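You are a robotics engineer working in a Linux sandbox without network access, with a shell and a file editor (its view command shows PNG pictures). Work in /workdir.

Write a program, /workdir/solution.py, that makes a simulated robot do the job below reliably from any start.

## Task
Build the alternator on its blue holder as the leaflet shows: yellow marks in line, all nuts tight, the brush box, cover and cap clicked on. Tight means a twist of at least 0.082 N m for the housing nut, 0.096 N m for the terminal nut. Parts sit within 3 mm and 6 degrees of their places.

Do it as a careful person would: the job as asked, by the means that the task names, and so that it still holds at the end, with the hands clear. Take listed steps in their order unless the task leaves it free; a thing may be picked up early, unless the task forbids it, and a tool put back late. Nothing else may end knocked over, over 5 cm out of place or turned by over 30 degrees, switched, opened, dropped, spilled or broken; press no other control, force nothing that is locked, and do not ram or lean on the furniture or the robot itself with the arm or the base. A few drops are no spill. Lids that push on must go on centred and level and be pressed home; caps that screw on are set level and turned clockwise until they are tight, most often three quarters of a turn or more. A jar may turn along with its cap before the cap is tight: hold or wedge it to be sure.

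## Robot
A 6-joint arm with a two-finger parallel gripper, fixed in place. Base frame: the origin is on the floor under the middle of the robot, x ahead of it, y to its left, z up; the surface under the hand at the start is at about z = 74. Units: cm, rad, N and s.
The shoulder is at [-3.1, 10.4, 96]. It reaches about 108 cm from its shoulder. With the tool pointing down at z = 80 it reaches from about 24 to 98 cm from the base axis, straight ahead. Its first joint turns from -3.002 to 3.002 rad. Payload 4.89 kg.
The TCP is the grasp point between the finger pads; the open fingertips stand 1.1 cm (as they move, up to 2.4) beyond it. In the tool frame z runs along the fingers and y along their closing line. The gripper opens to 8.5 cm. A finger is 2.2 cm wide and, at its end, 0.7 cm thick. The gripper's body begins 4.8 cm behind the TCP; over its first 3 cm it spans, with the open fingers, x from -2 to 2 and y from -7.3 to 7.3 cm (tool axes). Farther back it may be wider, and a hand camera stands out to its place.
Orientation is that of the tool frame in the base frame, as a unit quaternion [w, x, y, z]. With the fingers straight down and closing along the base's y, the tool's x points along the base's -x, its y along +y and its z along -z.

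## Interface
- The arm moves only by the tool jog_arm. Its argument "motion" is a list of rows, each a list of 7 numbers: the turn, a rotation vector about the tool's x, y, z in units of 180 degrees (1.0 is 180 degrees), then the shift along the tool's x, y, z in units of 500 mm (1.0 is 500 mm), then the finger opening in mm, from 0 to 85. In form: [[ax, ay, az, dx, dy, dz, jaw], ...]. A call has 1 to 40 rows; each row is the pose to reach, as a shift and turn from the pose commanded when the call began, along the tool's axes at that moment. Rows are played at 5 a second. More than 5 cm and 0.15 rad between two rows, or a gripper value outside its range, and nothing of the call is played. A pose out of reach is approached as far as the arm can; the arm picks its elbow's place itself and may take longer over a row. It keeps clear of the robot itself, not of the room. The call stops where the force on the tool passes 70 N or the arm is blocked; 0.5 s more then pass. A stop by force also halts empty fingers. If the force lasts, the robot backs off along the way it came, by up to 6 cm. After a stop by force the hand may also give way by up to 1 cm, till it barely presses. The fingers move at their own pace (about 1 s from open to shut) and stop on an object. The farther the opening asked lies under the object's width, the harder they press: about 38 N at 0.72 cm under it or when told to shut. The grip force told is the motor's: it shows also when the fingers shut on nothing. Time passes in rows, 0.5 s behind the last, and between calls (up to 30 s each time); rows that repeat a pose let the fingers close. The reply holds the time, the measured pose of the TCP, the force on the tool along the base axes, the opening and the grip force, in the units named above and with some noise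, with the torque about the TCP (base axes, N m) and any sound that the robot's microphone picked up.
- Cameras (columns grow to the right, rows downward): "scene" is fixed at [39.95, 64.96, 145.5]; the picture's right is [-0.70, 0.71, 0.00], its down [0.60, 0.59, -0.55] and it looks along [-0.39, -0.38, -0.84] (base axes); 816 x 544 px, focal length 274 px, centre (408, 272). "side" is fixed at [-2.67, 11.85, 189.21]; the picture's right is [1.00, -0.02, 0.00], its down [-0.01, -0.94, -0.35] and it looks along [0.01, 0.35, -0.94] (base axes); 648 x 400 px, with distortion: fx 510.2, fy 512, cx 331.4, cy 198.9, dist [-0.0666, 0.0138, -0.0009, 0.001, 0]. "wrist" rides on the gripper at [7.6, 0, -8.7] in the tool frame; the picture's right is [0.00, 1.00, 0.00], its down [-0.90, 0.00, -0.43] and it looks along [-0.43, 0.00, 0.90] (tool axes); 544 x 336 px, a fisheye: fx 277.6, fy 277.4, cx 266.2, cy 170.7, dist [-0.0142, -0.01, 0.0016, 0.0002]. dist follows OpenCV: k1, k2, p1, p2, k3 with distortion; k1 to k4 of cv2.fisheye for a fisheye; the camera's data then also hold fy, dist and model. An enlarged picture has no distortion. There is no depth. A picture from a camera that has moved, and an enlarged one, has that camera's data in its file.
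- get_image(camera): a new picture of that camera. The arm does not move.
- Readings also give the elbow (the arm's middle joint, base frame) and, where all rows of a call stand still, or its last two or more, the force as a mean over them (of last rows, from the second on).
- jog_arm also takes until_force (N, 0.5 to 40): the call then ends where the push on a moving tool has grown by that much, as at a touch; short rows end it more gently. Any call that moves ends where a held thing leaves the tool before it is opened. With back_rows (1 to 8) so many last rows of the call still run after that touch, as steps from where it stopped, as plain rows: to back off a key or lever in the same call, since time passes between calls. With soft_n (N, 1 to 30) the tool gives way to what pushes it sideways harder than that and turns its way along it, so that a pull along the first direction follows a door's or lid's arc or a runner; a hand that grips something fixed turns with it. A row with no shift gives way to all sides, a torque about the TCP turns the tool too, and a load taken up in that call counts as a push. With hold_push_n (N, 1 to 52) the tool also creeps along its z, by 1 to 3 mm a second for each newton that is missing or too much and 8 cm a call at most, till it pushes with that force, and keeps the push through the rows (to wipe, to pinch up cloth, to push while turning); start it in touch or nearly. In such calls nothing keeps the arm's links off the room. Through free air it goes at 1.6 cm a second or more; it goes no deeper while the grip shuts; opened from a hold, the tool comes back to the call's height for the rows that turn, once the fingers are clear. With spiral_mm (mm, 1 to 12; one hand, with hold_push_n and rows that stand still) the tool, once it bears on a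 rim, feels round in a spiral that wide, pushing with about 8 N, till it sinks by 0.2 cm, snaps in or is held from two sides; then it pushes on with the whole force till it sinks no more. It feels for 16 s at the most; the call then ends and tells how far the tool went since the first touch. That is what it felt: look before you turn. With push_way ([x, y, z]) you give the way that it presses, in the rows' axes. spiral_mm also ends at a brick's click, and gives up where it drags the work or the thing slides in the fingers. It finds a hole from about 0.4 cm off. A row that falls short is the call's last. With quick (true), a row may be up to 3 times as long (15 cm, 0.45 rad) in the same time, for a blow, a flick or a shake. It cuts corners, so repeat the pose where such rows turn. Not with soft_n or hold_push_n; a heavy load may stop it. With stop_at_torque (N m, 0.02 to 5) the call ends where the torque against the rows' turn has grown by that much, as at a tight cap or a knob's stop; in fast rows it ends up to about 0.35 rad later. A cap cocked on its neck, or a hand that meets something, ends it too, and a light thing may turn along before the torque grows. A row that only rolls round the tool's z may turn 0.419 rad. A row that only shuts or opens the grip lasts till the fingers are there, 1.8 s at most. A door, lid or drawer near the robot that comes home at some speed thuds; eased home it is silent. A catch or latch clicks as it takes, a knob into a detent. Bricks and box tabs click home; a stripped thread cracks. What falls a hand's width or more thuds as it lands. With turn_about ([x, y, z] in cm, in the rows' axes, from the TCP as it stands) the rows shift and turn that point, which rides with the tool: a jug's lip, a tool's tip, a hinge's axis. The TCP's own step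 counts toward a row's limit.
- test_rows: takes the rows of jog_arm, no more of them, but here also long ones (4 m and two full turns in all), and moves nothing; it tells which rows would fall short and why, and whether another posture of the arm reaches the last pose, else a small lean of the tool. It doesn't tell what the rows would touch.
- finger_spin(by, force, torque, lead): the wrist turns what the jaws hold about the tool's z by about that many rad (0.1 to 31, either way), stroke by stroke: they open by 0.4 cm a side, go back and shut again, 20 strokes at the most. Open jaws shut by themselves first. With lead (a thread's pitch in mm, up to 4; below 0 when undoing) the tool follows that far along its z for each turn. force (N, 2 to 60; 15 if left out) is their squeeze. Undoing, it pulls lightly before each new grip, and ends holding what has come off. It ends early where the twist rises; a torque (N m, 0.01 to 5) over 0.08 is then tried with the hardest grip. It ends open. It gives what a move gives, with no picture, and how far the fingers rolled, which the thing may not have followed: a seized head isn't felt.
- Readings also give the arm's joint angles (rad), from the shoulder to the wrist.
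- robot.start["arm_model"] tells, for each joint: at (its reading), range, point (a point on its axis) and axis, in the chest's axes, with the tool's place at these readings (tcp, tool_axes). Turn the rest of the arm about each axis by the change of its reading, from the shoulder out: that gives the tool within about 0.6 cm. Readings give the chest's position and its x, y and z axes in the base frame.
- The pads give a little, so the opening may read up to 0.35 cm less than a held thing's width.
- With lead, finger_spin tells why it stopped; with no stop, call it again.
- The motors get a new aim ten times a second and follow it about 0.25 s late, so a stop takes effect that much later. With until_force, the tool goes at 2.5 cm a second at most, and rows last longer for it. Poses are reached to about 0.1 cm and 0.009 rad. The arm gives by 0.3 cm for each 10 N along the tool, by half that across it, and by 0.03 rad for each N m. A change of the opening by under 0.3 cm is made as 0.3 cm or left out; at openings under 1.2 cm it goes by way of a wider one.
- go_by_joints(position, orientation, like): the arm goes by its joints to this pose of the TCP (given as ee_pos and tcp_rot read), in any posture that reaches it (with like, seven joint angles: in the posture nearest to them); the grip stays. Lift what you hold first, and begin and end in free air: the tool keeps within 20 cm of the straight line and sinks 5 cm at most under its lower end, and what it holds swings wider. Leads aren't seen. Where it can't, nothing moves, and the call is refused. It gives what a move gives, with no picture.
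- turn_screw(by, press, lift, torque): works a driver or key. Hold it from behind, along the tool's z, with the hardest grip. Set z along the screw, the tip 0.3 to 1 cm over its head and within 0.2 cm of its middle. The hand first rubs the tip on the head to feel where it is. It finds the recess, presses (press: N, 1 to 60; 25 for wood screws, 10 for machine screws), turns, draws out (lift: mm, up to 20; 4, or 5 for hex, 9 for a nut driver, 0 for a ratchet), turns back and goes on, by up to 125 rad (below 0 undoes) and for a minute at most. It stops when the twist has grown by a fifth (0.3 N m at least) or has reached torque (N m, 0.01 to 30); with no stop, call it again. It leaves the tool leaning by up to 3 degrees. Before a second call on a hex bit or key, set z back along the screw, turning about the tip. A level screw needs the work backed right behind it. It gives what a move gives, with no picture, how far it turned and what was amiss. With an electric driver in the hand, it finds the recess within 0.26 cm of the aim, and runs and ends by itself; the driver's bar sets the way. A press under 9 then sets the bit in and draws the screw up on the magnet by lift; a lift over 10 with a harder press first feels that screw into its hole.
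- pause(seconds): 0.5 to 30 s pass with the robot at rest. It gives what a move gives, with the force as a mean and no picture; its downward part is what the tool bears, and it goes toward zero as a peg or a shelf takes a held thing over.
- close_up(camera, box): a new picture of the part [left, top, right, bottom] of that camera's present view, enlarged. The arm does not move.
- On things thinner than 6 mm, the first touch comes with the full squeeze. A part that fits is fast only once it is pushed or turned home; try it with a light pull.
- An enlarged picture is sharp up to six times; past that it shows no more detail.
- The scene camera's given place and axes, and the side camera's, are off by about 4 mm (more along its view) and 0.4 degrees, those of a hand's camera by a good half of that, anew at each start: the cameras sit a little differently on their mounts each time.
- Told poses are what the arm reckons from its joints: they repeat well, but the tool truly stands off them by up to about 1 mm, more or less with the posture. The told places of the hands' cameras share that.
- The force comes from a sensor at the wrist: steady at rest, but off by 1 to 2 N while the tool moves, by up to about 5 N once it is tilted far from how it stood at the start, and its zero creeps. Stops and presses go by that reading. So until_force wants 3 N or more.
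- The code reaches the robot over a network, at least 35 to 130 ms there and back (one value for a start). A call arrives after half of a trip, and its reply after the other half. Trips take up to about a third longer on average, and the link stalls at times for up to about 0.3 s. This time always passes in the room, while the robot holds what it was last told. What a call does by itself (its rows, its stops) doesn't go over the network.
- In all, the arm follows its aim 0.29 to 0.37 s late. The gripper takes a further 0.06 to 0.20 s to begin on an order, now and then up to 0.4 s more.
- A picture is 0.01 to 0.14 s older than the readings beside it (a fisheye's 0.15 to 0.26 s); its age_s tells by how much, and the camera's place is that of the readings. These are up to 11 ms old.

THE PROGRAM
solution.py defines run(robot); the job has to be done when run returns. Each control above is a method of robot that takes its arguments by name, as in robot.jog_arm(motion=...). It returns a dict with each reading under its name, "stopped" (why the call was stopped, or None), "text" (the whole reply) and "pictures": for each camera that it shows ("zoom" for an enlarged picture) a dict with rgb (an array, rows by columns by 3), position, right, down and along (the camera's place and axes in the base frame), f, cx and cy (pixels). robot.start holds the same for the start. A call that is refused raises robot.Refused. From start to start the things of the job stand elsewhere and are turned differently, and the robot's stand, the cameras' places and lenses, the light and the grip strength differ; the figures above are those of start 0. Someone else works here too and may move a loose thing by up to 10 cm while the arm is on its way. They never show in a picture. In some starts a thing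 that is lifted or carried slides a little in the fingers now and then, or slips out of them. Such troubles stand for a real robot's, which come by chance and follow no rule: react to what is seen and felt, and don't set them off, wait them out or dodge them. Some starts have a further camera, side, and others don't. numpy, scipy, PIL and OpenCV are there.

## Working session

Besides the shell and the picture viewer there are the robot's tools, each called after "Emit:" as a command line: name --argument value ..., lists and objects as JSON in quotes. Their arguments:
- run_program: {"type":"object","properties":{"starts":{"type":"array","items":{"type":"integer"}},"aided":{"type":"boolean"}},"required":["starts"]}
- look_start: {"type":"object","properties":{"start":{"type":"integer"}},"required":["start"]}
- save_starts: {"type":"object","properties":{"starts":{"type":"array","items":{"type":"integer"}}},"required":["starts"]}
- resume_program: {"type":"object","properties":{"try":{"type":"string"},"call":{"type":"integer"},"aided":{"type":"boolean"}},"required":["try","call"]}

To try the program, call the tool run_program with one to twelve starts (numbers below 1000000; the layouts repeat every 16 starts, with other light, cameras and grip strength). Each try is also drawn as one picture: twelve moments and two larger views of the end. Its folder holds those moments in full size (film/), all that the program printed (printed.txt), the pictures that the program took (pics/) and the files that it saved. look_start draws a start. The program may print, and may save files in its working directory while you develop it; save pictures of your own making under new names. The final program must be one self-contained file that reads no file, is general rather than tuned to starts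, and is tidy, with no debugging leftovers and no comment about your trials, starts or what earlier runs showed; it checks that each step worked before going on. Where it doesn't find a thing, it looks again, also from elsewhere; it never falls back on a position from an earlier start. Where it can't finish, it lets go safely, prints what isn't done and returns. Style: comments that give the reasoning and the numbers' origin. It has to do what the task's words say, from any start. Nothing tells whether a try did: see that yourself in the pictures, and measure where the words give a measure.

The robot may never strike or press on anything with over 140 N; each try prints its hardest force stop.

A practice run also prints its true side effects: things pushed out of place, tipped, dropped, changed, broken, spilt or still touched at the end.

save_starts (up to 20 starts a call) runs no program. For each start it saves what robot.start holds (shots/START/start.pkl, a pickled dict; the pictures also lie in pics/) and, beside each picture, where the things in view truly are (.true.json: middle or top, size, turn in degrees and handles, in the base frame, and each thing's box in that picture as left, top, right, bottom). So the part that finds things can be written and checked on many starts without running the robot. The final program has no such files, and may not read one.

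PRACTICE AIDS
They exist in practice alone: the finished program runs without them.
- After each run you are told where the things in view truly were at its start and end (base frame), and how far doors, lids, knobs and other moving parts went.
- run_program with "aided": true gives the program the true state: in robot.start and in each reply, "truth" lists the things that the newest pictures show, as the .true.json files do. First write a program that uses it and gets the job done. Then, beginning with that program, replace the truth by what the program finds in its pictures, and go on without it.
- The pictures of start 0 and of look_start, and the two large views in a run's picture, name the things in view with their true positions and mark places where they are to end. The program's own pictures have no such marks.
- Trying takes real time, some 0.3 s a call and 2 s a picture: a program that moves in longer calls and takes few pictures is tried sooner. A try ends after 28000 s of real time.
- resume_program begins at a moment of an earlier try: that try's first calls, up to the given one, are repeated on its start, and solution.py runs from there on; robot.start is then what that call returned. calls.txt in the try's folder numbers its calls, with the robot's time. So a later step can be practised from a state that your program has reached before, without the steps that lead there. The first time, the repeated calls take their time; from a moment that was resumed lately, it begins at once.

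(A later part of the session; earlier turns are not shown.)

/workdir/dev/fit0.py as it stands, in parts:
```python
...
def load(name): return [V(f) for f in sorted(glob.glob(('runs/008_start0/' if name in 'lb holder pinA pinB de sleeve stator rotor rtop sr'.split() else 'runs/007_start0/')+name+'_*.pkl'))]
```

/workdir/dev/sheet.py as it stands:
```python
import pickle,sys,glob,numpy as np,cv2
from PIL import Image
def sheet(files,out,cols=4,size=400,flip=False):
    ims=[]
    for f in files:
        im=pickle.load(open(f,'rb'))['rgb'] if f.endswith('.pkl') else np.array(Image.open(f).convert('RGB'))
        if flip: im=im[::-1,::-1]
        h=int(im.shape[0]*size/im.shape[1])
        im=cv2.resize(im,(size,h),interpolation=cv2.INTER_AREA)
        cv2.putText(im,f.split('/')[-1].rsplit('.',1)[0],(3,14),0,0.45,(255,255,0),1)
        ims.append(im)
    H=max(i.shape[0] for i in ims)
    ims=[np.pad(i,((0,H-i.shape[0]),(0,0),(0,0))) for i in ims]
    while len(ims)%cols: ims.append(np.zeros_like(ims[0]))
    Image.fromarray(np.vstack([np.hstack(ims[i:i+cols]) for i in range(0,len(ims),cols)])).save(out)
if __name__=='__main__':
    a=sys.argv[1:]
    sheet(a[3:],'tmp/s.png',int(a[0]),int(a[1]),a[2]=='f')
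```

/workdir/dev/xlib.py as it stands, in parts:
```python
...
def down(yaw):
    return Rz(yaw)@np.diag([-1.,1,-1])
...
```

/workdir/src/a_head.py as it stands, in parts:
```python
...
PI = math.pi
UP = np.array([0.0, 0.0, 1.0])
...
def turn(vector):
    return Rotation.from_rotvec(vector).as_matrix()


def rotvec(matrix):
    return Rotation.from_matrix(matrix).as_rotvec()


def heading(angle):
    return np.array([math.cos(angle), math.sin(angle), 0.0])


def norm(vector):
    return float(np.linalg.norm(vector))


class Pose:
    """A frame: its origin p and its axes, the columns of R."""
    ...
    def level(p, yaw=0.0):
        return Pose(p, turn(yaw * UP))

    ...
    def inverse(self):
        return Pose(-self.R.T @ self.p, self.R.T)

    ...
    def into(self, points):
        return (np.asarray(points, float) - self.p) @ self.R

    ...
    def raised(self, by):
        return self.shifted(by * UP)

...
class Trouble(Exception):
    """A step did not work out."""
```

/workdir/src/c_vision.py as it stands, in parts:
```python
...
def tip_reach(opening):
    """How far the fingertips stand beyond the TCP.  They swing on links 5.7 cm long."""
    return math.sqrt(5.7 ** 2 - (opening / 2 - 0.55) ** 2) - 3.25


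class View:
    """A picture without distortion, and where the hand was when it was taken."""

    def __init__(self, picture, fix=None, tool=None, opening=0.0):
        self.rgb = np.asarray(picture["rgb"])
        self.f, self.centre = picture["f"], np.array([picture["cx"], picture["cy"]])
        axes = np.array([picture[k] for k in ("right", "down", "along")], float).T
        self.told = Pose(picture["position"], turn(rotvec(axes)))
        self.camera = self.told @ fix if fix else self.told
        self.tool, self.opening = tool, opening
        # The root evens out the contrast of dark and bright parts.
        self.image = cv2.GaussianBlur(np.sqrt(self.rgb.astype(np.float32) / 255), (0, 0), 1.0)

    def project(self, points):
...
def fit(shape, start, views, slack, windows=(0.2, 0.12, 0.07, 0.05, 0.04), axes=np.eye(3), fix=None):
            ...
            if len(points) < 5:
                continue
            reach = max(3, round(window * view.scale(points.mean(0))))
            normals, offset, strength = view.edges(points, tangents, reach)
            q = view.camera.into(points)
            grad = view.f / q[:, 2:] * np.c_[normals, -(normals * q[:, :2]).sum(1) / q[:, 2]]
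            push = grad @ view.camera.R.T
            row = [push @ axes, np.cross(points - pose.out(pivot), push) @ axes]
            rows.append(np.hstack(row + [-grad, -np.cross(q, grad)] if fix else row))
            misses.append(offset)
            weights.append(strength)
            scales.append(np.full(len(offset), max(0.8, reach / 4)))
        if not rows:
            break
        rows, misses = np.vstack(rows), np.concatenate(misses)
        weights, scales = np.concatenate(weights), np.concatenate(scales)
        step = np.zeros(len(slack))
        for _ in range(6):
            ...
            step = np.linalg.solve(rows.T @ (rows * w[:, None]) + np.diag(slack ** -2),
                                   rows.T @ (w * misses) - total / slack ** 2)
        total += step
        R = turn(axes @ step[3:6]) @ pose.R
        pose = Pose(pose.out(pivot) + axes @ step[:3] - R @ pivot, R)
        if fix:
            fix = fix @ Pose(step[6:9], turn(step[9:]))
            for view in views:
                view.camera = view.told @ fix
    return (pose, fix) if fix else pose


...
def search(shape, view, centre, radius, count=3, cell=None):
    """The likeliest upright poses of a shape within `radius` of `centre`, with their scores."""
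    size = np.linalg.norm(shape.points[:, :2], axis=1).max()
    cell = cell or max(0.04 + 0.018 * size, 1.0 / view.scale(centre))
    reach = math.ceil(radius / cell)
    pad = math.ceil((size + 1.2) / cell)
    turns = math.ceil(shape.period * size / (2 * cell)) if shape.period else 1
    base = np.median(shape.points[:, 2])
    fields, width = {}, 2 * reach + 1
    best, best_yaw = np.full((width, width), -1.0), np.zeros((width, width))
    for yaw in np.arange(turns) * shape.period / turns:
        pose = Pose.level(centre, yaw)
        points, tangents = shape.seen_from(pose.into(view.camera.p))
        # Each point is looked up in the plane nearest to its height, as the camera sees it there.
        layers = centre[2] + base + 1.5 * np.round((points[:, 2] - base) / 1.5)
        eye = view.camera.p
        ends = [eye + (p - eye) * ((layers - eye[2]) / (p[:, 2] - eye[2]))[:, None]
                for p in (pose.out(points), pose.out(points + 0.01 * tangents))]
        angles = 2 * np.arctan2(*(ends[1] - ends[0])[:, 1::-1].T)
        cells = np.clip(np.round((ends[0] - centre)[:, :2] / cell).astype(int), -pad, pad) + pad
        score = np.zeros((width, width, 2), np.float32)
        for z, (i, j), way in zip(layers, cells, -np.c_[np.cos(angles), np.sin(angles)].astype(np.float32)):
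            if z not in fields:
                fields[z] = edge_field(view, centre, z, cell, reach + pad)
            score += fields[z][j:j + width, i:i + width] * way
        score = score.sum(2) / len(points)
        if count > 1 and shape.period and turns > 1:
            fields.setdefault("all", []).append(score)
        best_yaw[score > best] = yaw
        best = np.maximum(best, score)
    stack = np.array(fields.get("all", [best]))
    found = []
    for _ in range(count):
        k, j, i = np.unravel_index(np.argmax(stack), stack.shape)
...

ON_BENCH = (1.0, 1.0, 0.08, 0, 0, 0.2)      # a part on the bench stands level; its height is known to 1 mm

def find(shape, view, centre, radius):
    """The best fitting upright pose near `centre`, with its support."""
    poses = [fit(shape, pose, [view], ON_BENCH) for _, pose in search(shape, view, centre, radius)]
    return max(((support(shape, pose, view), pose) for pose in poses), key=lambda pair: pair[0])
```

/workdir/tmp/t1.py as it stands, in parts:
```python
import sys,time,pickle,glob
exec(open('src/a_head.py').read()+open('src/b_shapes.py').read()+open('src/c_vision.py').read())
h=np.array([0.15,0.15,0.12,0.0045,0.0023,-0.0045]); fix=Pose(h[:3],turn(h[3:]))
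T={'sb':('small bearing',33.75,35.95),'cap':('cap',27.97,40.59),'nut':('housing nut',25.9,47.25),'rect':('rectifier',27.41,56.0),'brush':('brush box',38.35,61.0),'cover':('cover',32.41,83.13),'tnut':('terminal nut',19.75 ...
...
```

```bash
cd /workdir && python3 -c "
import pickle,numpy as np,pprint
for s in (0,5):
    d=pickle.load(open(f'shots/{s}/start.pkl','rb'))
    print(d.keys()); pprint.pprint(d['arm_model'],width=200); print(d['ee_pos'],d['tcp_rot'],d['joint angles'],d['chest position'])
    print({k:v for k,v in d['pictures']['wrist'].items() if k!='rgb'})
"; cat runs/009_start0/printed.txt | head -60; cat runs/009_start0/calls.txt | head -8; python3 -c "
import pickle
d=pickle.load(open('runs/008_start0/lb_0.pkl','rb')); print({k:v for k,v in d.items() if k!='rgb'})"
```

```text
dict_keys(['stopped', 'text', 'time', 'ee_pos', 'tcp_rot', 'ft_force', 'wrist_torque', 'grip_width', 'finger_force', 'joint angles', 'elbow', 'chest position', 'chest axes', 'pictures', 'arm_model'])
{'at': [0.7196, -0.12671, 0.0, 1.78739, 1.6612, 1.5708, 0.71942],
 'axis': [[0.0, 0.0, 1.0], [-0.659, 0.7521, 0.0], [0.0, 0.0, 0.0], [-0.659, 0.7521, 0.0], [0.659, -0.7521, 0.0], [-0.7521, -0.659, -0.0006], [0.0005, 0.0004, -1.0]],
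 'point': [[6.0, 0.0, 0.0], [-3.09, 10.38, 0.0], [-3.09, 10.38, 0.0], [1.5, -3.01, 42.16], [30.86, 22.72, 38.64], [22.49, 32.27, 38.64], [30.02, 38.86, 28.65]],
 'range': [[-2.96706, 2.96706], [-1.65806, 1.95477], [0.0, 0.0], [0.03491, 2.86234], [-1.15192, 4.76475], [-2.96706, 2.96706], [-3.05433, 3.05433]],
 'slides': [False, False, False, False, False, False, False],
 'tcp': [30.02, 38.87, 14.44],
 'tool_axes': [[-1.0, -0.0001, -0.0005], [-0.0001, 1.0, 0.0004], [0.0005, 0.0004, -1.0]]}
[30.04, 38.85, 110.44] [0.0, 0.0, 1.0, 0.0] [0.719, -0.127, 0.0, 1.787, 1.662, 1.571, 0.719] [0.01, -0.01, 96.0]
{'position': array([ 22.5 ,  38.86, 119.07]), 'right': array([0.0019, 1.    , 0.0021]), 'down': array([ 0.9031, -0.0026,  0.4294]), 'along': array([ 0.4294,  0.0011, -0.9031]), 'f': 277.6, 'cx': 266.2, 'cy': 170.7, 'fy': 277.4, 'dist': array([-0.0142, -0.01  ,  0.0016,  0.0002]), 'model': 'fisheye', 'age_s': 0.156}
dict_keys(['stopped', 'text', 'time', 'ee_pos', 'tcp_rot', 'ft_force', 'wrist_torque', 'grip_width', 'finger_force', 'joint angles', 'elbow', 'chest position', 'chest axes', 'pictures', 'arm_model'])
{'at': [0.57369, 0.0363, 0.0, 1.78547, 1.81985, 1.5708, 0.57386],
 'axis': [[0.0, 0.0, 1.0], [-0.5428, 0.8399, 0.0], [0.0, 0.0, 0.0], [-0.5428, 0.8399, 0.0], [0.5428, -0.8399, 0.0], [-0.8399, -0.5428, 0.002], [-0.0016, -0.001, -1.0]],
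 'point': [[6.0, 0.0, 0.0], [-1.49, 11.59, 0.0], [-1.49, 11.59, 0.0], [6.91, 1.42, 42.47], [38.8, 22.04, 32.74], [31.91, 32.7, 32.74], [40.29, 38.12, 22.72]],
 'range': [[-2.96706, 2.96706], [-1.65806, 1.95477], [0.0, 0.0], [0.03491, 2.86234], [-1.15192, 4.76475], [-2.96706, 2.96706], [-3.05433, 3.05433]],
 'slides': [False, False, False, False, False, False, False],
 'tcp': [40.27, 38.1, 8.51],
 'tool_axes': [[-1.0, 0.0001, 0.0016], [0.0001, 1.0, -0.001], [-0.0016, -0.001, -1.0]]}
[40.27, 38.08, 104.49] [-0.001, 0.0, 1.0, -0.001] [0.574, 0.037, 0.0, 1.785, 1.82, 1.571, 0.574] [0.01, -0.01, 96.01]
{'position': array([ 32.73,  38.13, 113.2 ]), 'right': array([-2.0e-04,  1.0e+00,  1.1e-03]), 'down': array([ 9.040e-01, -2.000e-04,  4.274e-01]), 'along': array([ 0.4274,  0.001 , -0.904 ]), 'f': 277.6, 'cx': 266.2, 'cy': 170.7, 'fy': 277.4, 'dist': array([-0.0142, -0.01  ,  0.0016,  0.0002]), 'model': 'fisheye', 'age_s': 0.176}
settle [-25.08  40.02  81.98] 5.9
[-25.06  40.02  82.  ] [-0.001, 0.842, -0.539, 0.001] [-21.87  33.16  90.65] [-0.1797  0.3927 -0.9019] [-9.089e-01 -4.169e-01 -4.000e-04] [0.5, -0.2, -0.6]
[-25.06  40.02  81.99] [-0.001, 0.842, -0.539, 0.001] [-21.87  33.16  90.65] [-0.1797  0.3926 -0.902 ] [-9.089e-01 -4.170e-01 -4.000e-04] [0.5, -0.4, -0.5]
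[-25.06  40.02  81.99] [-0.001, 0.842, -0.539, 0.001] [-21.87  33.16  90.65] [-0.1797  0.3926 -0.902 ] [-9.089e-01 -4.169e-01 -4.000e-04] [0.6, -0.2, -0.4]
[-25.06  40.02  81.99] [-0.001, 0.842, -0.539, 0.001] [-21.87  33.16  90.65] [-0.1797  0.3927 -0.902 ] [-9.089e-01 -4.169e-01 -4.000e-04] [0.6, -0.4, -0.4]
time: 10.7
ee_pos: [-25.06, 40.02, 81.99]
tcp_rot: [-0.001, 0.842, -0.539, 0.001]
ft_force: [0.6, -0.4, -0.4]
mean force: [0.59, -0.39, -0.34]
wrist_torque: [0.06, 0.07, 0.03]
grip_width: 8.53
finger_force: 0.0
joint angles: [1.963, 0.328, 0.0, 2.115, 2.443, 1.573, -0.038]
elbow: [0.1, 12.4, 136.22]
chest position: [0.01, -0.01, 96.0]
chest axes: [[1.0, 0.0, 0.0], [0.0, 1.0, 0.0], [0.0, 0.0, 1.0]]
STOP stopped in row 16: the force on the tool changed by as much as was asked; the commanded pose now lies on the row's line, as far along as the tool got
jaw 85 8.53 z [-25.02  40.02  75.1 ] [-0.1, -1.2, 0.1] stopped in row 16: the force on the tool changed by as much as was asked; the commanded pose now lies on the row's line, as far along as the tool got
    [-25.02  40.03  75.1 ] [0.1, -0.9, 0.2]
STOP stopped in row 12: the force on the tool changed by as much as was asked; the commanded pose now lies on the row's line, as far along as the tool got
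jaw 55 5.51 z [-25.    40.01  76.01] [-0.5, -0.6, 0.0] stopped in row 12: the force on the tool changed by as much as was asked; the commanded pose now lies on the row's line, as far along as the tool got
    [-25.    40.01  76.01] [-0.1, -0.2, -0.3]
time: 24.0
ee_pos: [-25.0, 40.01, 76.01]
tcp_rot: [0.001, 0.842, -0.539, 0.0]
ft_force: [-0.1, -0.2, -0.3]
mean force: [-0.19, -0.37, -0.31]
wrist_torque: [0.02, -0.04, 0.01]
grip_width: 5.51
finger_force: 0.0
joint angles: [1.962, 0.463, 0.0, 2.149, 2.611, 1.569, -0.04]
elbow: [-1.91, 17.3, 134.01]
chest position: [0.01, -0.01, 96.0]
chest axes: [[1.0, 0.0, 0.0], [0.0, 1.0, 0.0], [0.0, 0.0, 1.0]]
STOP stopped in row 11: the force on the tool changed by as much as was asked; the commanded pose now lies on the row's line, as far along as the tool got
jaw 35 3.51 z [-24.99  40.03  76.32] [-0.1, 0.1, 0.2] stopped in row 11: the force on the tool changed by as much as was asked; the commanded pose now lies on the row's line, as far along as the tool got
    [-25.    40.03  76.32] [-0.1, 0.1, 0.4]
STOP stopped in row 10: the force on the tool changed by as much as was asked; the commanded pose now lies on the row's line, as far along as the tool got
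jaw 22 2.23 z [-25.01  39.96  76.41] [-0.3, -0.5, 0.9] stopped in row 10: the force on the tool changed by as much as was asked; the commanded pose now lies on the row's line, as far along as the tool got
    [-25.01  39.97  76.41] [-0.2, -0.3, -0.1]
STOP stopped in row 11: the force on the tool changed by as much as was asked; the commanded pose now lies on the row's line, as far along as the tool got
jaw 12 1.25 z [-24.99  39.98  76.45] [0.4, -0.1, -0.1] stopped in row 11: the force on the tool changed by as much as was asked; the commanded pose now lies on the row's line, as far along as the tool got
    [-24.99  39.99  76.45] [0.1, -0.2, -0.5]
STOP stopped in row 10: the force on the tool changed by as much as was asked; the commanded pose now lies on the row's line, as far along as the tool got
jaw 0 0.0 z [-24.96  40.01  76.42] [0.4, -0.4, 1.1] stopped in row 10: the force on the tool changed by as much as was asked; the commanded pose now lies on the row's line, as far along as the tool got
    [-24.96  40.01  76.42] [0.1, -0.2, -0.2]
would fall short: row 19, 20, 21, 22, 23, 24, 25, 26 (row 19: the arm would meet the robot's body; short by 0.4 cm and 0.0 rad; no clear posture reaches the last pose from here; it does with the tool turned by [-0.052, -0.524, 0.0] rad about the base axes)
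2.2 77 [27, 27, 27, 27, 27]
2.2 88 [38, 38, 38, 38, 38]
2.2 100 [44, 44, 44, 44, 44]
1.6 77 [27, 27, 27, 27, 27]
1.6 88 [31, 31, 31, 31, 31]
1.6 100 [37, 37, 37, 37, 37]
1.0 77 [26, 26, 26, 26, 26]
1.0 88 [22, 20, 0, 20, 0]
1.0 100 [33, 33, 33, 33, 33]
0.5 77 [27, 27, 27, 27, 27]
0.5 88 [22, 20, 0, 20, 0]
0.5 100 [0, 0, 0, 0, 0]
1 4.5 s jog_arm
2 5.9 s jog_arm
3 7.0 s pause
4 7.1 s get_image
5 8.2 s pause
6 8.3 s get_image
7 9.4 s pause
8 9.6 s get_image
{'position': array([  8.43,  68.2 , 100.48]), 'right': array([-0.9996,  0.0312,  0.001 ]), 'down': array([0.0312, 0.9996, 0.0039]), 'along': array([-8.e-04,  4.e-03, -1.e+00]), 'f': 2029.4, 'cx': 262.1, 'cy': 269.9, 'age_s': 0.16, 'tcp': array([ 8.53, 71.29, 89.42]), 'R': array([[-2.60248828e-02, -9.99575328e-01, -1.31098661e-02],
       [-9.02954017e-01,  2.91324806e-02, -4.28748577e-01],
       [ 4.28948423e-01,  6.79474766e-04, -9.03328727e-01]]), 'reading': {'stopped': None, 'time': 5.1, 'ee_pos': [8.53, 71.29, 89.42], 'tcp_rot': [-0.158, -0.68, 0.7, -0.153], 'ft_force': [0.4, 0.1, -1.1], 'mean force': [0.4, -0.14, -0.54], 'wrist_torque': [-0.08, 0.01, -0.07], 'grip_width': 8.53, 'finger_force': 0.2, 'joint angles': [1.372, 0.89, 0.0, 0.866, 1.319, 1.644, -0.154], 'elbow': [11.82, 32.51, 122.71], "joints allow a turn about the tool's z of": [3.142, -2.793], 'chest position': [0.01, -0.01, 96.0], 'chest axes': [[1.0, 0.0, 0.0], [0.0, 1.0, 0.0], [0.0, 0.0, 1.0]]}}
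```

```bash
cd /workdir && python3 dev/sheet.py 4 480 f runs/008_start0/de_0.pkl runs/008_start0/de_2.pkl runs/008_start0/de_7.pkl runs/008_start0/stator_7.pkl runs/008_start0/rotor_7.pkl runs/008_start0/sr_2.pkl runs/008_start0/sr_6.pkl runs/008_start0/sleeve_7.pkl
```

```text
(no output)
```

View /workdir/tmp/s.png

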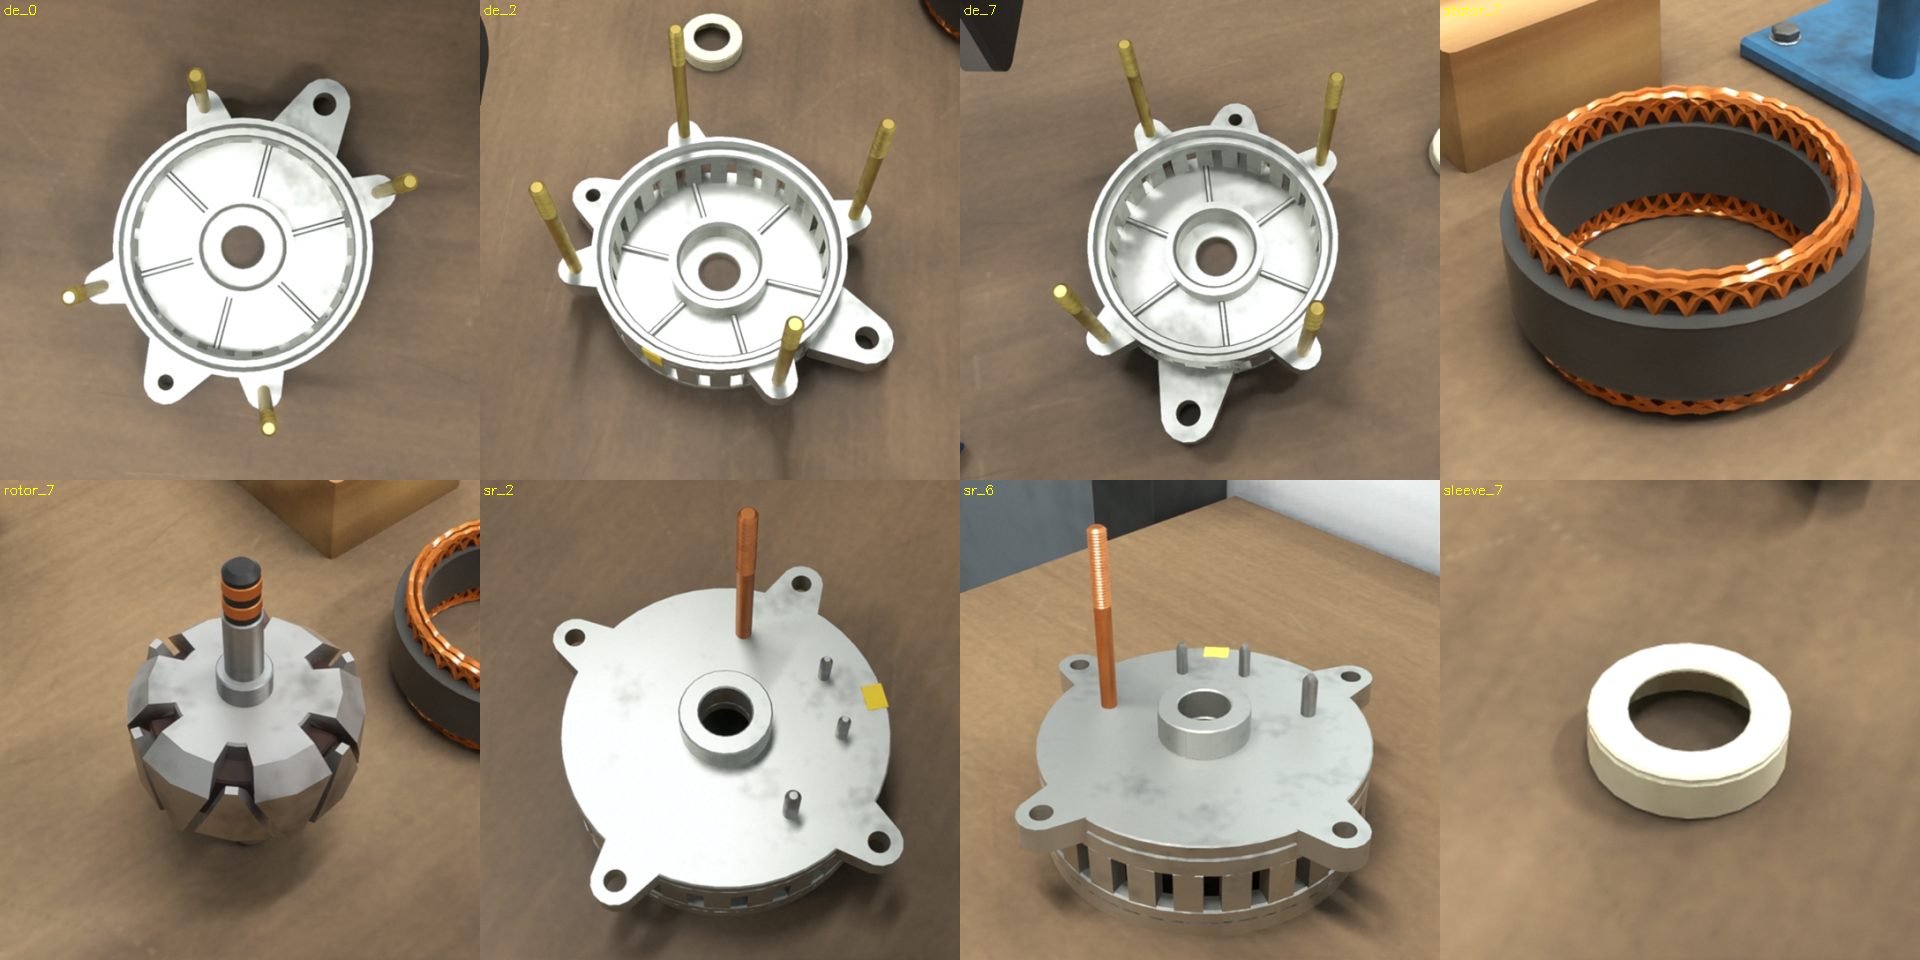

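```bash
cd /workdir && python3 - <<'EOF'
import re
p='src/c_vision.py'; s=open(p).read()
s=s.replace('''    def __init__(self, picture, fix=None, tool=None, opening=0.0):
        self.rgb = np.asarray(picture["rgb"])
        self.f, self.centre = picture["f"], np.array([picture["cx"], picture["cy"]])
        axes = np.array([picture[k] for k in ("right", "down", "along")], float).T
        self.told = Pose(picture["position"], turn(rotvec(axes)))
        self.camera = self.told @ fix if fix else self.told
        self.tool, self.opening = tool, opening
        # The root evens out the contrast of dark and bright parts.
        self.image = cv2.GaussianBlur(np.sqrt(self.rgb.astype(np.float32) / 255), (0, 0), 1.0)
''','''    def __init__(self, picture, tool=None, opening=0.0, fix=None):
        self.rgb = np.asarray(picture["rgb"])
        self.f, self.centre = picture["f"], np.array([picture["cx"], picture["cy"]])
        self.told = self.camera = camera_pose(picture)
        self.tool, self.opening = tool, opening
        if fix:
            self.correct(fix)
        # The root evens out the contrast of dark and bright parts.
        self.image = cv2.GaussianBlur(np.sqrt(self.rgb.astype(np.float32) / 255), (0, 0), 1.0)

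    def correct(self, fix):
        """`fix` shifts and turns the camera from its told place, along the tool's axes."""
        mount = Pose(self.told.p, self.tool.R)
        self.camera = mount @ fix @ mount.inverse() @ self.told
''')
s=s.replace('''class View:
''','''def camera_pose(picture):
    axes = np.array([picture[k] for k in ("right", "down", "along")], float).T
    return Pose(picture["position"], turn(rotvec(axes)))


class View:
''')
s=s.replace('''            rows.append(np.hstack(row + [-grad, -np.cross(q, grad)] if fix else row))
''','''            if fix:
                row += [-push @ view.tool.R, -np.cross(points - view.camera.p, push) @ view.tool.R]
            rows.append(np.hstack(row))
''')
s=s.replace("view.camera = view.told @ fix","view.correct(fix)")
s=s.replace('''    fields, width = {}, 2 * reach + 1
    best, best_yaw = np.full((width, width), -1.0), np.zeros((width, width))
    for yaw in np.arange(turns) * shape.period / turns:
        pose = Pose.level(centre, yaw)
''','''    fields, width = {}, 2 * reach + 1
    scores = np.zeros((turns, width, width), np.float32)
    for k in range(turns):
        pose = Pose.level(centre, k * shape.period / turns)
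''')
a=s.index("        score = score.sum(2) / len(points)"); b=s.index("ON_BENCH =")
s=s[:a]+'''        scores[k] = score.sum(2) / len(points)
    found = []
    for _ in range(count):
        k, j, i = np.unravel_index(np.argmax(scores), scores.shape)
        found.append(Pose.level(centre + np.array([i - reach, j - reach, 0]) * cell, k * shape.period / turns))
        scores[np.arange(k - 3, k + 4) % turns, max(j - 3, 0):j + 4, max(i - 3, 0):i + 4] = -1
    return found


'''+s[b:]
s=s.replace("for _, pose in search(shape","for pose in search(shape").replace('within `radius` of `centre`, with their scores."""','within `radius` of `centre`."""')
open(p,'w').write(s)
EOF
cat > src/d_arm.py <<'EOF'
# ------------------------------------------------------------------------------------------
# The arm: paths, guarded moves and the fingers
# ------------------------------------------------------------------------------------------

WIDE_OPEN = 8.5
ROW_SHIFT, ROW_TURN = 4.5, 0.14     # a little under the 5 cm and 0.15 rad that a row may take
ROLL_LIMIT = 2.85                   # the last joint ends at 3.05 rad
HARD_GRIP = 0.8                     # this far under a thing's width the fingers press with all of 38 N


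def hand_pose(p, yaw):
    """Fingers straight down.  The camera looks along heading(yaw); they close across it."""
    return Pose(p, turn(yaw * UP) @ np.diag([-1.0, 1.0, -1.0]))


def hand_points(opening):
    """The corners of fingers, knuckles, palm, camera and wrist, in the tool frame."""
    tip, half = tip_reach(opening), opening / 2
    edges = [(1.1, half, tip), (1.1, half + 0.8, tip), (1.1, half + 1.0, tip - 2.2),
             (1.4, half + 2.0, tip - 3.4), (1.4, half + 3.1, tip - 4.6), (2.0, half + 1.2, tip - 4.0),
             (2.0, half, tip - 4.0), (2.0, 6.3 + half / 4, -6.2), (3.7, 2.0, -6.5), (3.7, 0.0, -6.5),
             (4.5, 4.5, -12.0), (6.0, 0.0, -16.0)]
    points = [(x * i, y * j, z) for x, y, z in edges for i in (-1, -0.5, 0, 0.5, 1) for j in (-1, 1)]
    points += [(x, y, z) for x, z in ((5.5, -8.5), (7.6, -7.7), (10.0, -7.2), (11.0, -10.0))
               for y in (-2.6, 0, 2.6)]
    return np.array(points)


def gap(points, columns):
    """How near the points come to any of the upright columns (x, y, radius, top)."""
    aside = np.linalg.norm(points[:, None, :2] - columns[:, :2], axis=2) - columns[:, 2]
    return float(np.maximum(aside, points[:, 2:] - columns[:, 3]).min(initial=9.0))


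def lift_needed(points, columns, margin):
    """How far the points must rise to pass the columns by that margin."""
    near = np.linalg.norm(points[:, None, :2] - columns[:, :2], axis=2) < columns[:, 2] + margin
    return float((columns[:, 3] + margin - points[:, 2:])[near].max(initial=0.0))


class Arm:
    def __init__(self, robot):
        self.robot = robot
        self.read(robot.start)
        self.jaw = WIDE_OPEN                # the opening asked for
        self.shoulder = np.array(robot.start["chest position"]) + robot.start["arm_model"]["point"][0]

    def read(self, reply):
        w, x, y, z = reply["tcp_rot"]
        self.tool = Pose(reply["ee_pos"], Rotation.from_quat([x, y, z, w]).as_matrix())
        self.opening = reply["grip_width"]
        self.force = np.array(reply.get("mean force", reply["ft_force"]), float)
        self.torque = np.array(reply["wrist_torque"], float)
        self.stopped, self.text = reply["stopped"], reply["text"]
        self.short = any(key.startswith("out of reach") for key in reply)

    # From the arm model: the wrist's centre lies 24.2 cm behind the TCP, 13.33 cm beside the
    # arm's plane and 9.97 cm from the forearm's end; the two long links make 81.7 cm.

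    def _wrist(self, p, way):
        """For fingers at p that point along `way`: the tool's x at no roll, and the arm's stretch."""
        wrist = p - 24.2 * way - self.shoulder
        first = math.atan2(wrist[1], wrist[0]) - math.asin(min(1.0, 13.33 / norm(wrist[:2])))
        across = heading(first + PI / 2)
        link = np.cross(across, way)
        link /= norm(link)
        return link, norm(wrist + 9.97 * link - 13.33 * across)

    def roll(self, pose):
        """The last joint's angle at that pose."""
        link, _ = self._wrist(pose.p, pose.R[:, 2])
        return math.atan2(np.cross(link, pose.R[:, 0]) @ pose.R[:, 2], link @ pose.R[:, 0])

    def rolled(self, p, roll, way=-UP):
        x = turn(roll * way) @ self._wrist(np.asarray(p, float), way)[0]
        return Pose(p, np.array([x, np.cross(way, x), way]).T)

    def spare_reach(self, pose):
        return 80.5 - self._wrist(pose.p, pose.R[:, 2])[1]

    def reaches(self, pose):
        return self.spare_reach(pose) > 0 and abs(self.roll(pose)) < ROLL_LIMIT

    def polar(self, p):
        x, y, _ = p - self.shoulder
        return math.hypot(x, y), math.atan2(y, x)

    def _rows(self, poses, jaws):
        back = self.tool.inverse()
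        steps = [back @ pose for pose in poses]
        return [[*map(float, rotvec(step.R) / PI), *map(float, step.p / 50), 10.0 * float(jaw)]
                for step, jaw in zip(steps, jaws)]

    def play(self, poses, jaws=None, **how):
        """Plays poses as rows.  Tells whether all were played."""
        jaws = jaws or [self.jaw] * len(poses)
        for k in range(0, len(poses), 38):
            # What the last call left undone may make the first row too long.
            lead = self.line(self.tool, poses[k], 4.95, 0.149)[:-1] if k else []
            rows = self._rows(lead + poses[k:k + 38], [jaws[k]] * len(lead) + jaws[k:k + 38])
            self.read(self.robot.jog_arm(motion=rows[:40], **how))
            if self.stopped or self.short:
                return False
        return True

    @staticmethod
    def line(start, goal, shift=ROW_SHIFT, angle=ROW_TURN):
        way, spin = goal.p - start.p, rotvec(goal.R @ start.R.T)
        n = max(1, math.ceil(norm(way) / shift), math.ceil(norm(spin) / angle))
        return [Pose(start.p + way * k / n, turn(spin * k / n) @ start.R) for k in range(1, n + 1)]

    def move(self, goal, shift=ROW_SHIFT):
        """Straight through free air."""
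        if not self.play(self.line(self.tool, goal, shift)):
            raise Trouble(f"the arm did not get through: {self.stopped or 'out of reach'}")

    def settle(self, goal):
        """The joints stop up to 1 mm short, so the rest is asked for till the readings agree."""
        for _ in range(4):
            if norm(goal.p - self.tool.p) < 0.02 and norm(rotvec(goal.R @ self.tool.R.T)) < 0.003:
                return
            if not self.play(self.line(self.tool, goal, 1.0) + [goal]):
                raise Trouble(f"the arm did not get to its place: {self.stopped or 'out of reach'}")

    def feel(self, goal, force=5.0, shift=0.25):
        """Straight to the goal or to a touch.  Tells whether it got there."""
        return self.play(self.line(self.tool, goal, shift, 0.05), until_force=force)

    def press(self, force, rows=6, **how):
        self.play([self.tool] * rows, hold_push_n=force, **how)

    def rest(self, seconds=0.5):
        self.read(self.robot.pause(seconds=seconds))

    def fingers(self, opening):
        self.jaw = min(WIDE_OPEN, max(0.0, opening))
        self.play([self.tool] * 2)

    def route(self, goal, columns, load, keep_out):
        """A path round the base that rises just as far as hand and load need to clear the columns."""
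        points = np.vstack([hand_points(self.jaw), hand_points(self.opening), load])
        ends = []
        for pose in (self.tool, goal):
            r, bearing = self.polar(pose.p)
            ends.append(np.r_[r, bearing, self.roll(pose), turn(-bearing * UP) @ pose.R[:, 2]])
        out = [np.r_[max(end[0], keep_out), end[1:]] for end in ends]
        track = [ends[0]]
        for a, b in zip([ends[0]] + out, out + [ends[1]]):
            change = np.abs(b - a)
            n = math.ceil(max(math.hypot(change[0], change[1] * max(a[0], b[0])) / 3.2,
                              (abs(b[1] - a[1] - b[2] + a[2]) + norm(change[3:])) / 0.125) - 1e-6)
            track += [a + (b - a) * k / n for k in range(1, n + 1)]
        poses = []
        for r, bearing, roll, *way in track:
            p = (self.shoulder + r * heading(bearing)) * [1, 1, 0] + min(self.tool.p[2], goal.p[2]) * UP
            pose = self.rolled(p, roll, turn(bearing * UP) @ way / norm(way))
            poses.append(pose.raised(lift_needed(pose.out(points), columns, 2.0)))
        need = np.array([self.tool.p[2]] + [pose.p[2] for pose in poses] + [goal.p[2]])
        # One hump; each height is taken a step early and left a step late, as the arm cuts corners.
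        need = np.maximum(np.maximum(need[:-2], need[2:]), need[1:-1])
        heights = np.minimum(np.maximum.accumulate(need), np.maximum.accumulate(need[::-1])[::-1])
        path, last = [], self.tool
        for pose, z in zip(poses, heights):
            pose = pose.raised(z - pose.p[2])
            path += self.line(last, pose, 4.8, 0.145)
            last = pose
        return path + self.line(last, goal, 3.0)

    def travel(self, goal, columns, load=np.zeros((0, 3))):
        """To the goal, over what stands in the way; wider round the base if the robot is in the way."""
        for keep_out in (0.0, 45.0, 55.0):
            path = self.route(goal, columns, load, keep_out)
            sample = path[::-math.ceil(len(path) / 40)][::-1]
            doubtful = any(self.polar(pose.p)[0] < 52 or self.spare_reach(pose) < 0 for pose in sample)
            if not doubtful or "would fall short" not in self.robot.test_rows(
                    motion=self._rows(sample, [self.jaw] * 40))["text"]:
                if self.play(path + [goal]):
                    return
                raise Trouble(f"the arm did not get through: {self.stopped or 'out of reach'}")
        raise Trouble("no way for the arm")


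class Eye:
    """The wrist camera."""

    def __init__(self, robot, arm):
        self.robot, self.arm = robot, arm
        picture = robot.start["pictures"]["wrist"]
        self.lens = {key: picture[key] for key in ("f", "fy", "cx", "cy", "dist")}
        self.size = np.array(picture["rgb"].shape[1::-1])
        self.mount = arm.tool.inverse() @ camera_pose(picture)
        self.fix = Pose()

    def look(self, point, radius):
        """An enlarged picture of all that lies within `radius` of a point."""
        q = (self.arm.tool @ self.mount).into(point)
        off = math.atan2(norm(q[:2]), q[2])
        bent = off * (1 + sum(k * off ** (2 * n + 2) for n, k in enumerate(self.lens["dist"])))
        middle = bent * q[:2] / max(norm(q[:2]), 1e-9) * [self.lens["f"], self.lens["fy"]]
        middle = np.clip(middle + [self.lens["cx"], self.lens["cy"]], 10, self.size - 10)
        # Past six times, an enlargement shows nothing more.
        half = max(self.lens["f"] * math.atan(radius / norm(q)), self.size[0] / 12)
        half = np.minimum(half, np.minimum(middle, self.size - middle))
        box = [int(round(v)) for v in (*(middle - half), *(middle + half))]
        picture = self.robot.close_up(camera="wrist", box=box)["pictures"]["zoom"]
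        return View(picture, self.arm.tool, self.arm.opening, self.fix)


EOF
sed -i 's/View(d,fix,Pose(d\[.tcp.\],d\[.R.\]),8.53)/View(d,Pose(d["tcp"],d["R"]),8.53,fix)/; s/fix=Pose(h\[:3\],turn(h\[3:\]))/C=np.array([[0,1,0],[-.902,0,-.431],[-.431,0,.902]]).T; fix=Pose(C@h[:3],turn(C@h[3:]))/' tmp/t1.py && python3 tmp/t1.py | cut -c1-150
```

```text
sb 170 0.80 [-0.009  0.032 -0.007] -0.000 | 1.00 [0.002 0.004 0.014] -0.000 | 0.92 [ 0.004 -0.012  0.027] -0.000 0.03s
cap 154 0.93 [-0.026  0.02   0.01 ] -0.122 | 0.97 [ 0.006  0.028 -0.012] -0.000 | 0.98 [-0.019 -0.017 -0.001] -0.000 0.04s
nut 148 0.96 [-0.012  0.039  0.017] 0.030 | 0.89 [-0.005 -0.014  0.031] 0.043 | 0.89 [-0.01  -0.007  0.021] 0.040 0.06s
rect 394 0.94 [-0.069  0.023  0.003] -2.591 | 0.93 [ 0.004  0.004 -0.006] -2.591 | 0.94 [-0.018  0.001  0.01 ] -2.590 0.52s
brush 250 0.91 [-0.02   0.028 -0.003] -2.503 | 0.96 [ 0.033  0.021 -0.04 ] -2.496 | 0.96 [-0.046 -0.006 -0.018] -2.507 0.40s
cover 400 0.92 [-0.034 -0.028  0.053] 2.982 | 0.87 [-0.     0.021  0.014] 2.982 | 0.90 [ 0.015 -0.009 -0.005] 2.981 0.42s
tnut 170 0.99 [-0.019  0.052  0.018] 0.413 | 0.91 [-0.008  0.009  0.026] 0.411 | 0.91 [ 0.    -0.005  0.02 ] 0.413 0.07s
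bush 197 0.92 [-0.041  0.064  0.018] 0.000 | 0.96 [-0.012  0.006  0.02 ] 0.000 | 0.94 [ 0.006 -0.004  0.003] 0.000 0.03s
reg 206 0.95 [-0.03   0.036  0.024] 0.844 | 0.95 [-0.018  0.001  0.023] 0.844 | 0.96 [-0.037 -0.015  0.007] 0.846 0.19s
lb 209 0.92 [-0.031  0.021 -0.024] -0.000 | 1.00 [0.009 0.001 0.015] 0.000 | 0.98 [ 0.012 -0.009  0.029] -0.000 0.03s
holder 482 0.93 [-0.007  0.004  0.02 ] 0.002 | 0.93 [ 0.015 -0.041  0.014] 0.001 | 0.90 [0.03  0.034 0.027] 0.001 0.49s
de 428 0.88 [-0.026 -0.043  0.01 ] 1.170 | 0.95 [-0.003 -0.003  0.006] 1.169 | 0.88 [-0.004  0.005 -0.011] 1.170 0.60s
sleeve 224 1.00 [-0.06  -0.002 -0.026] -0.000 | 0.93 [-0.042  0.031 -0.003] 0.000 | 0.94 [-0.013 -0.035 -0.033] -0.000 0.03s
stator 472 0.85 [-0.018 -0.019  0.002] -0.000 | 0.82 [0.016 0.007 0.04 ] -0.000 | 0.78 [0.031 0.005 0.02 ] 0.000 0.05s
rotor 172 0.74 [-0.003 -0.021  0.04 ] -0.000 | 0.70 [-0.008  0.006  0.025] 0.000 | 0.67 [ 0.037 -0.003  0.022] -0.000 0.06s
sr 264 0.97 [-0.025 -0.032 -0.067] -2.396 | 0.96 [-0.026 -0.004 -0.031] -2.395 | 0.96 [-0.048 -0.005 -0.09 ] -2.394 0.42s
```

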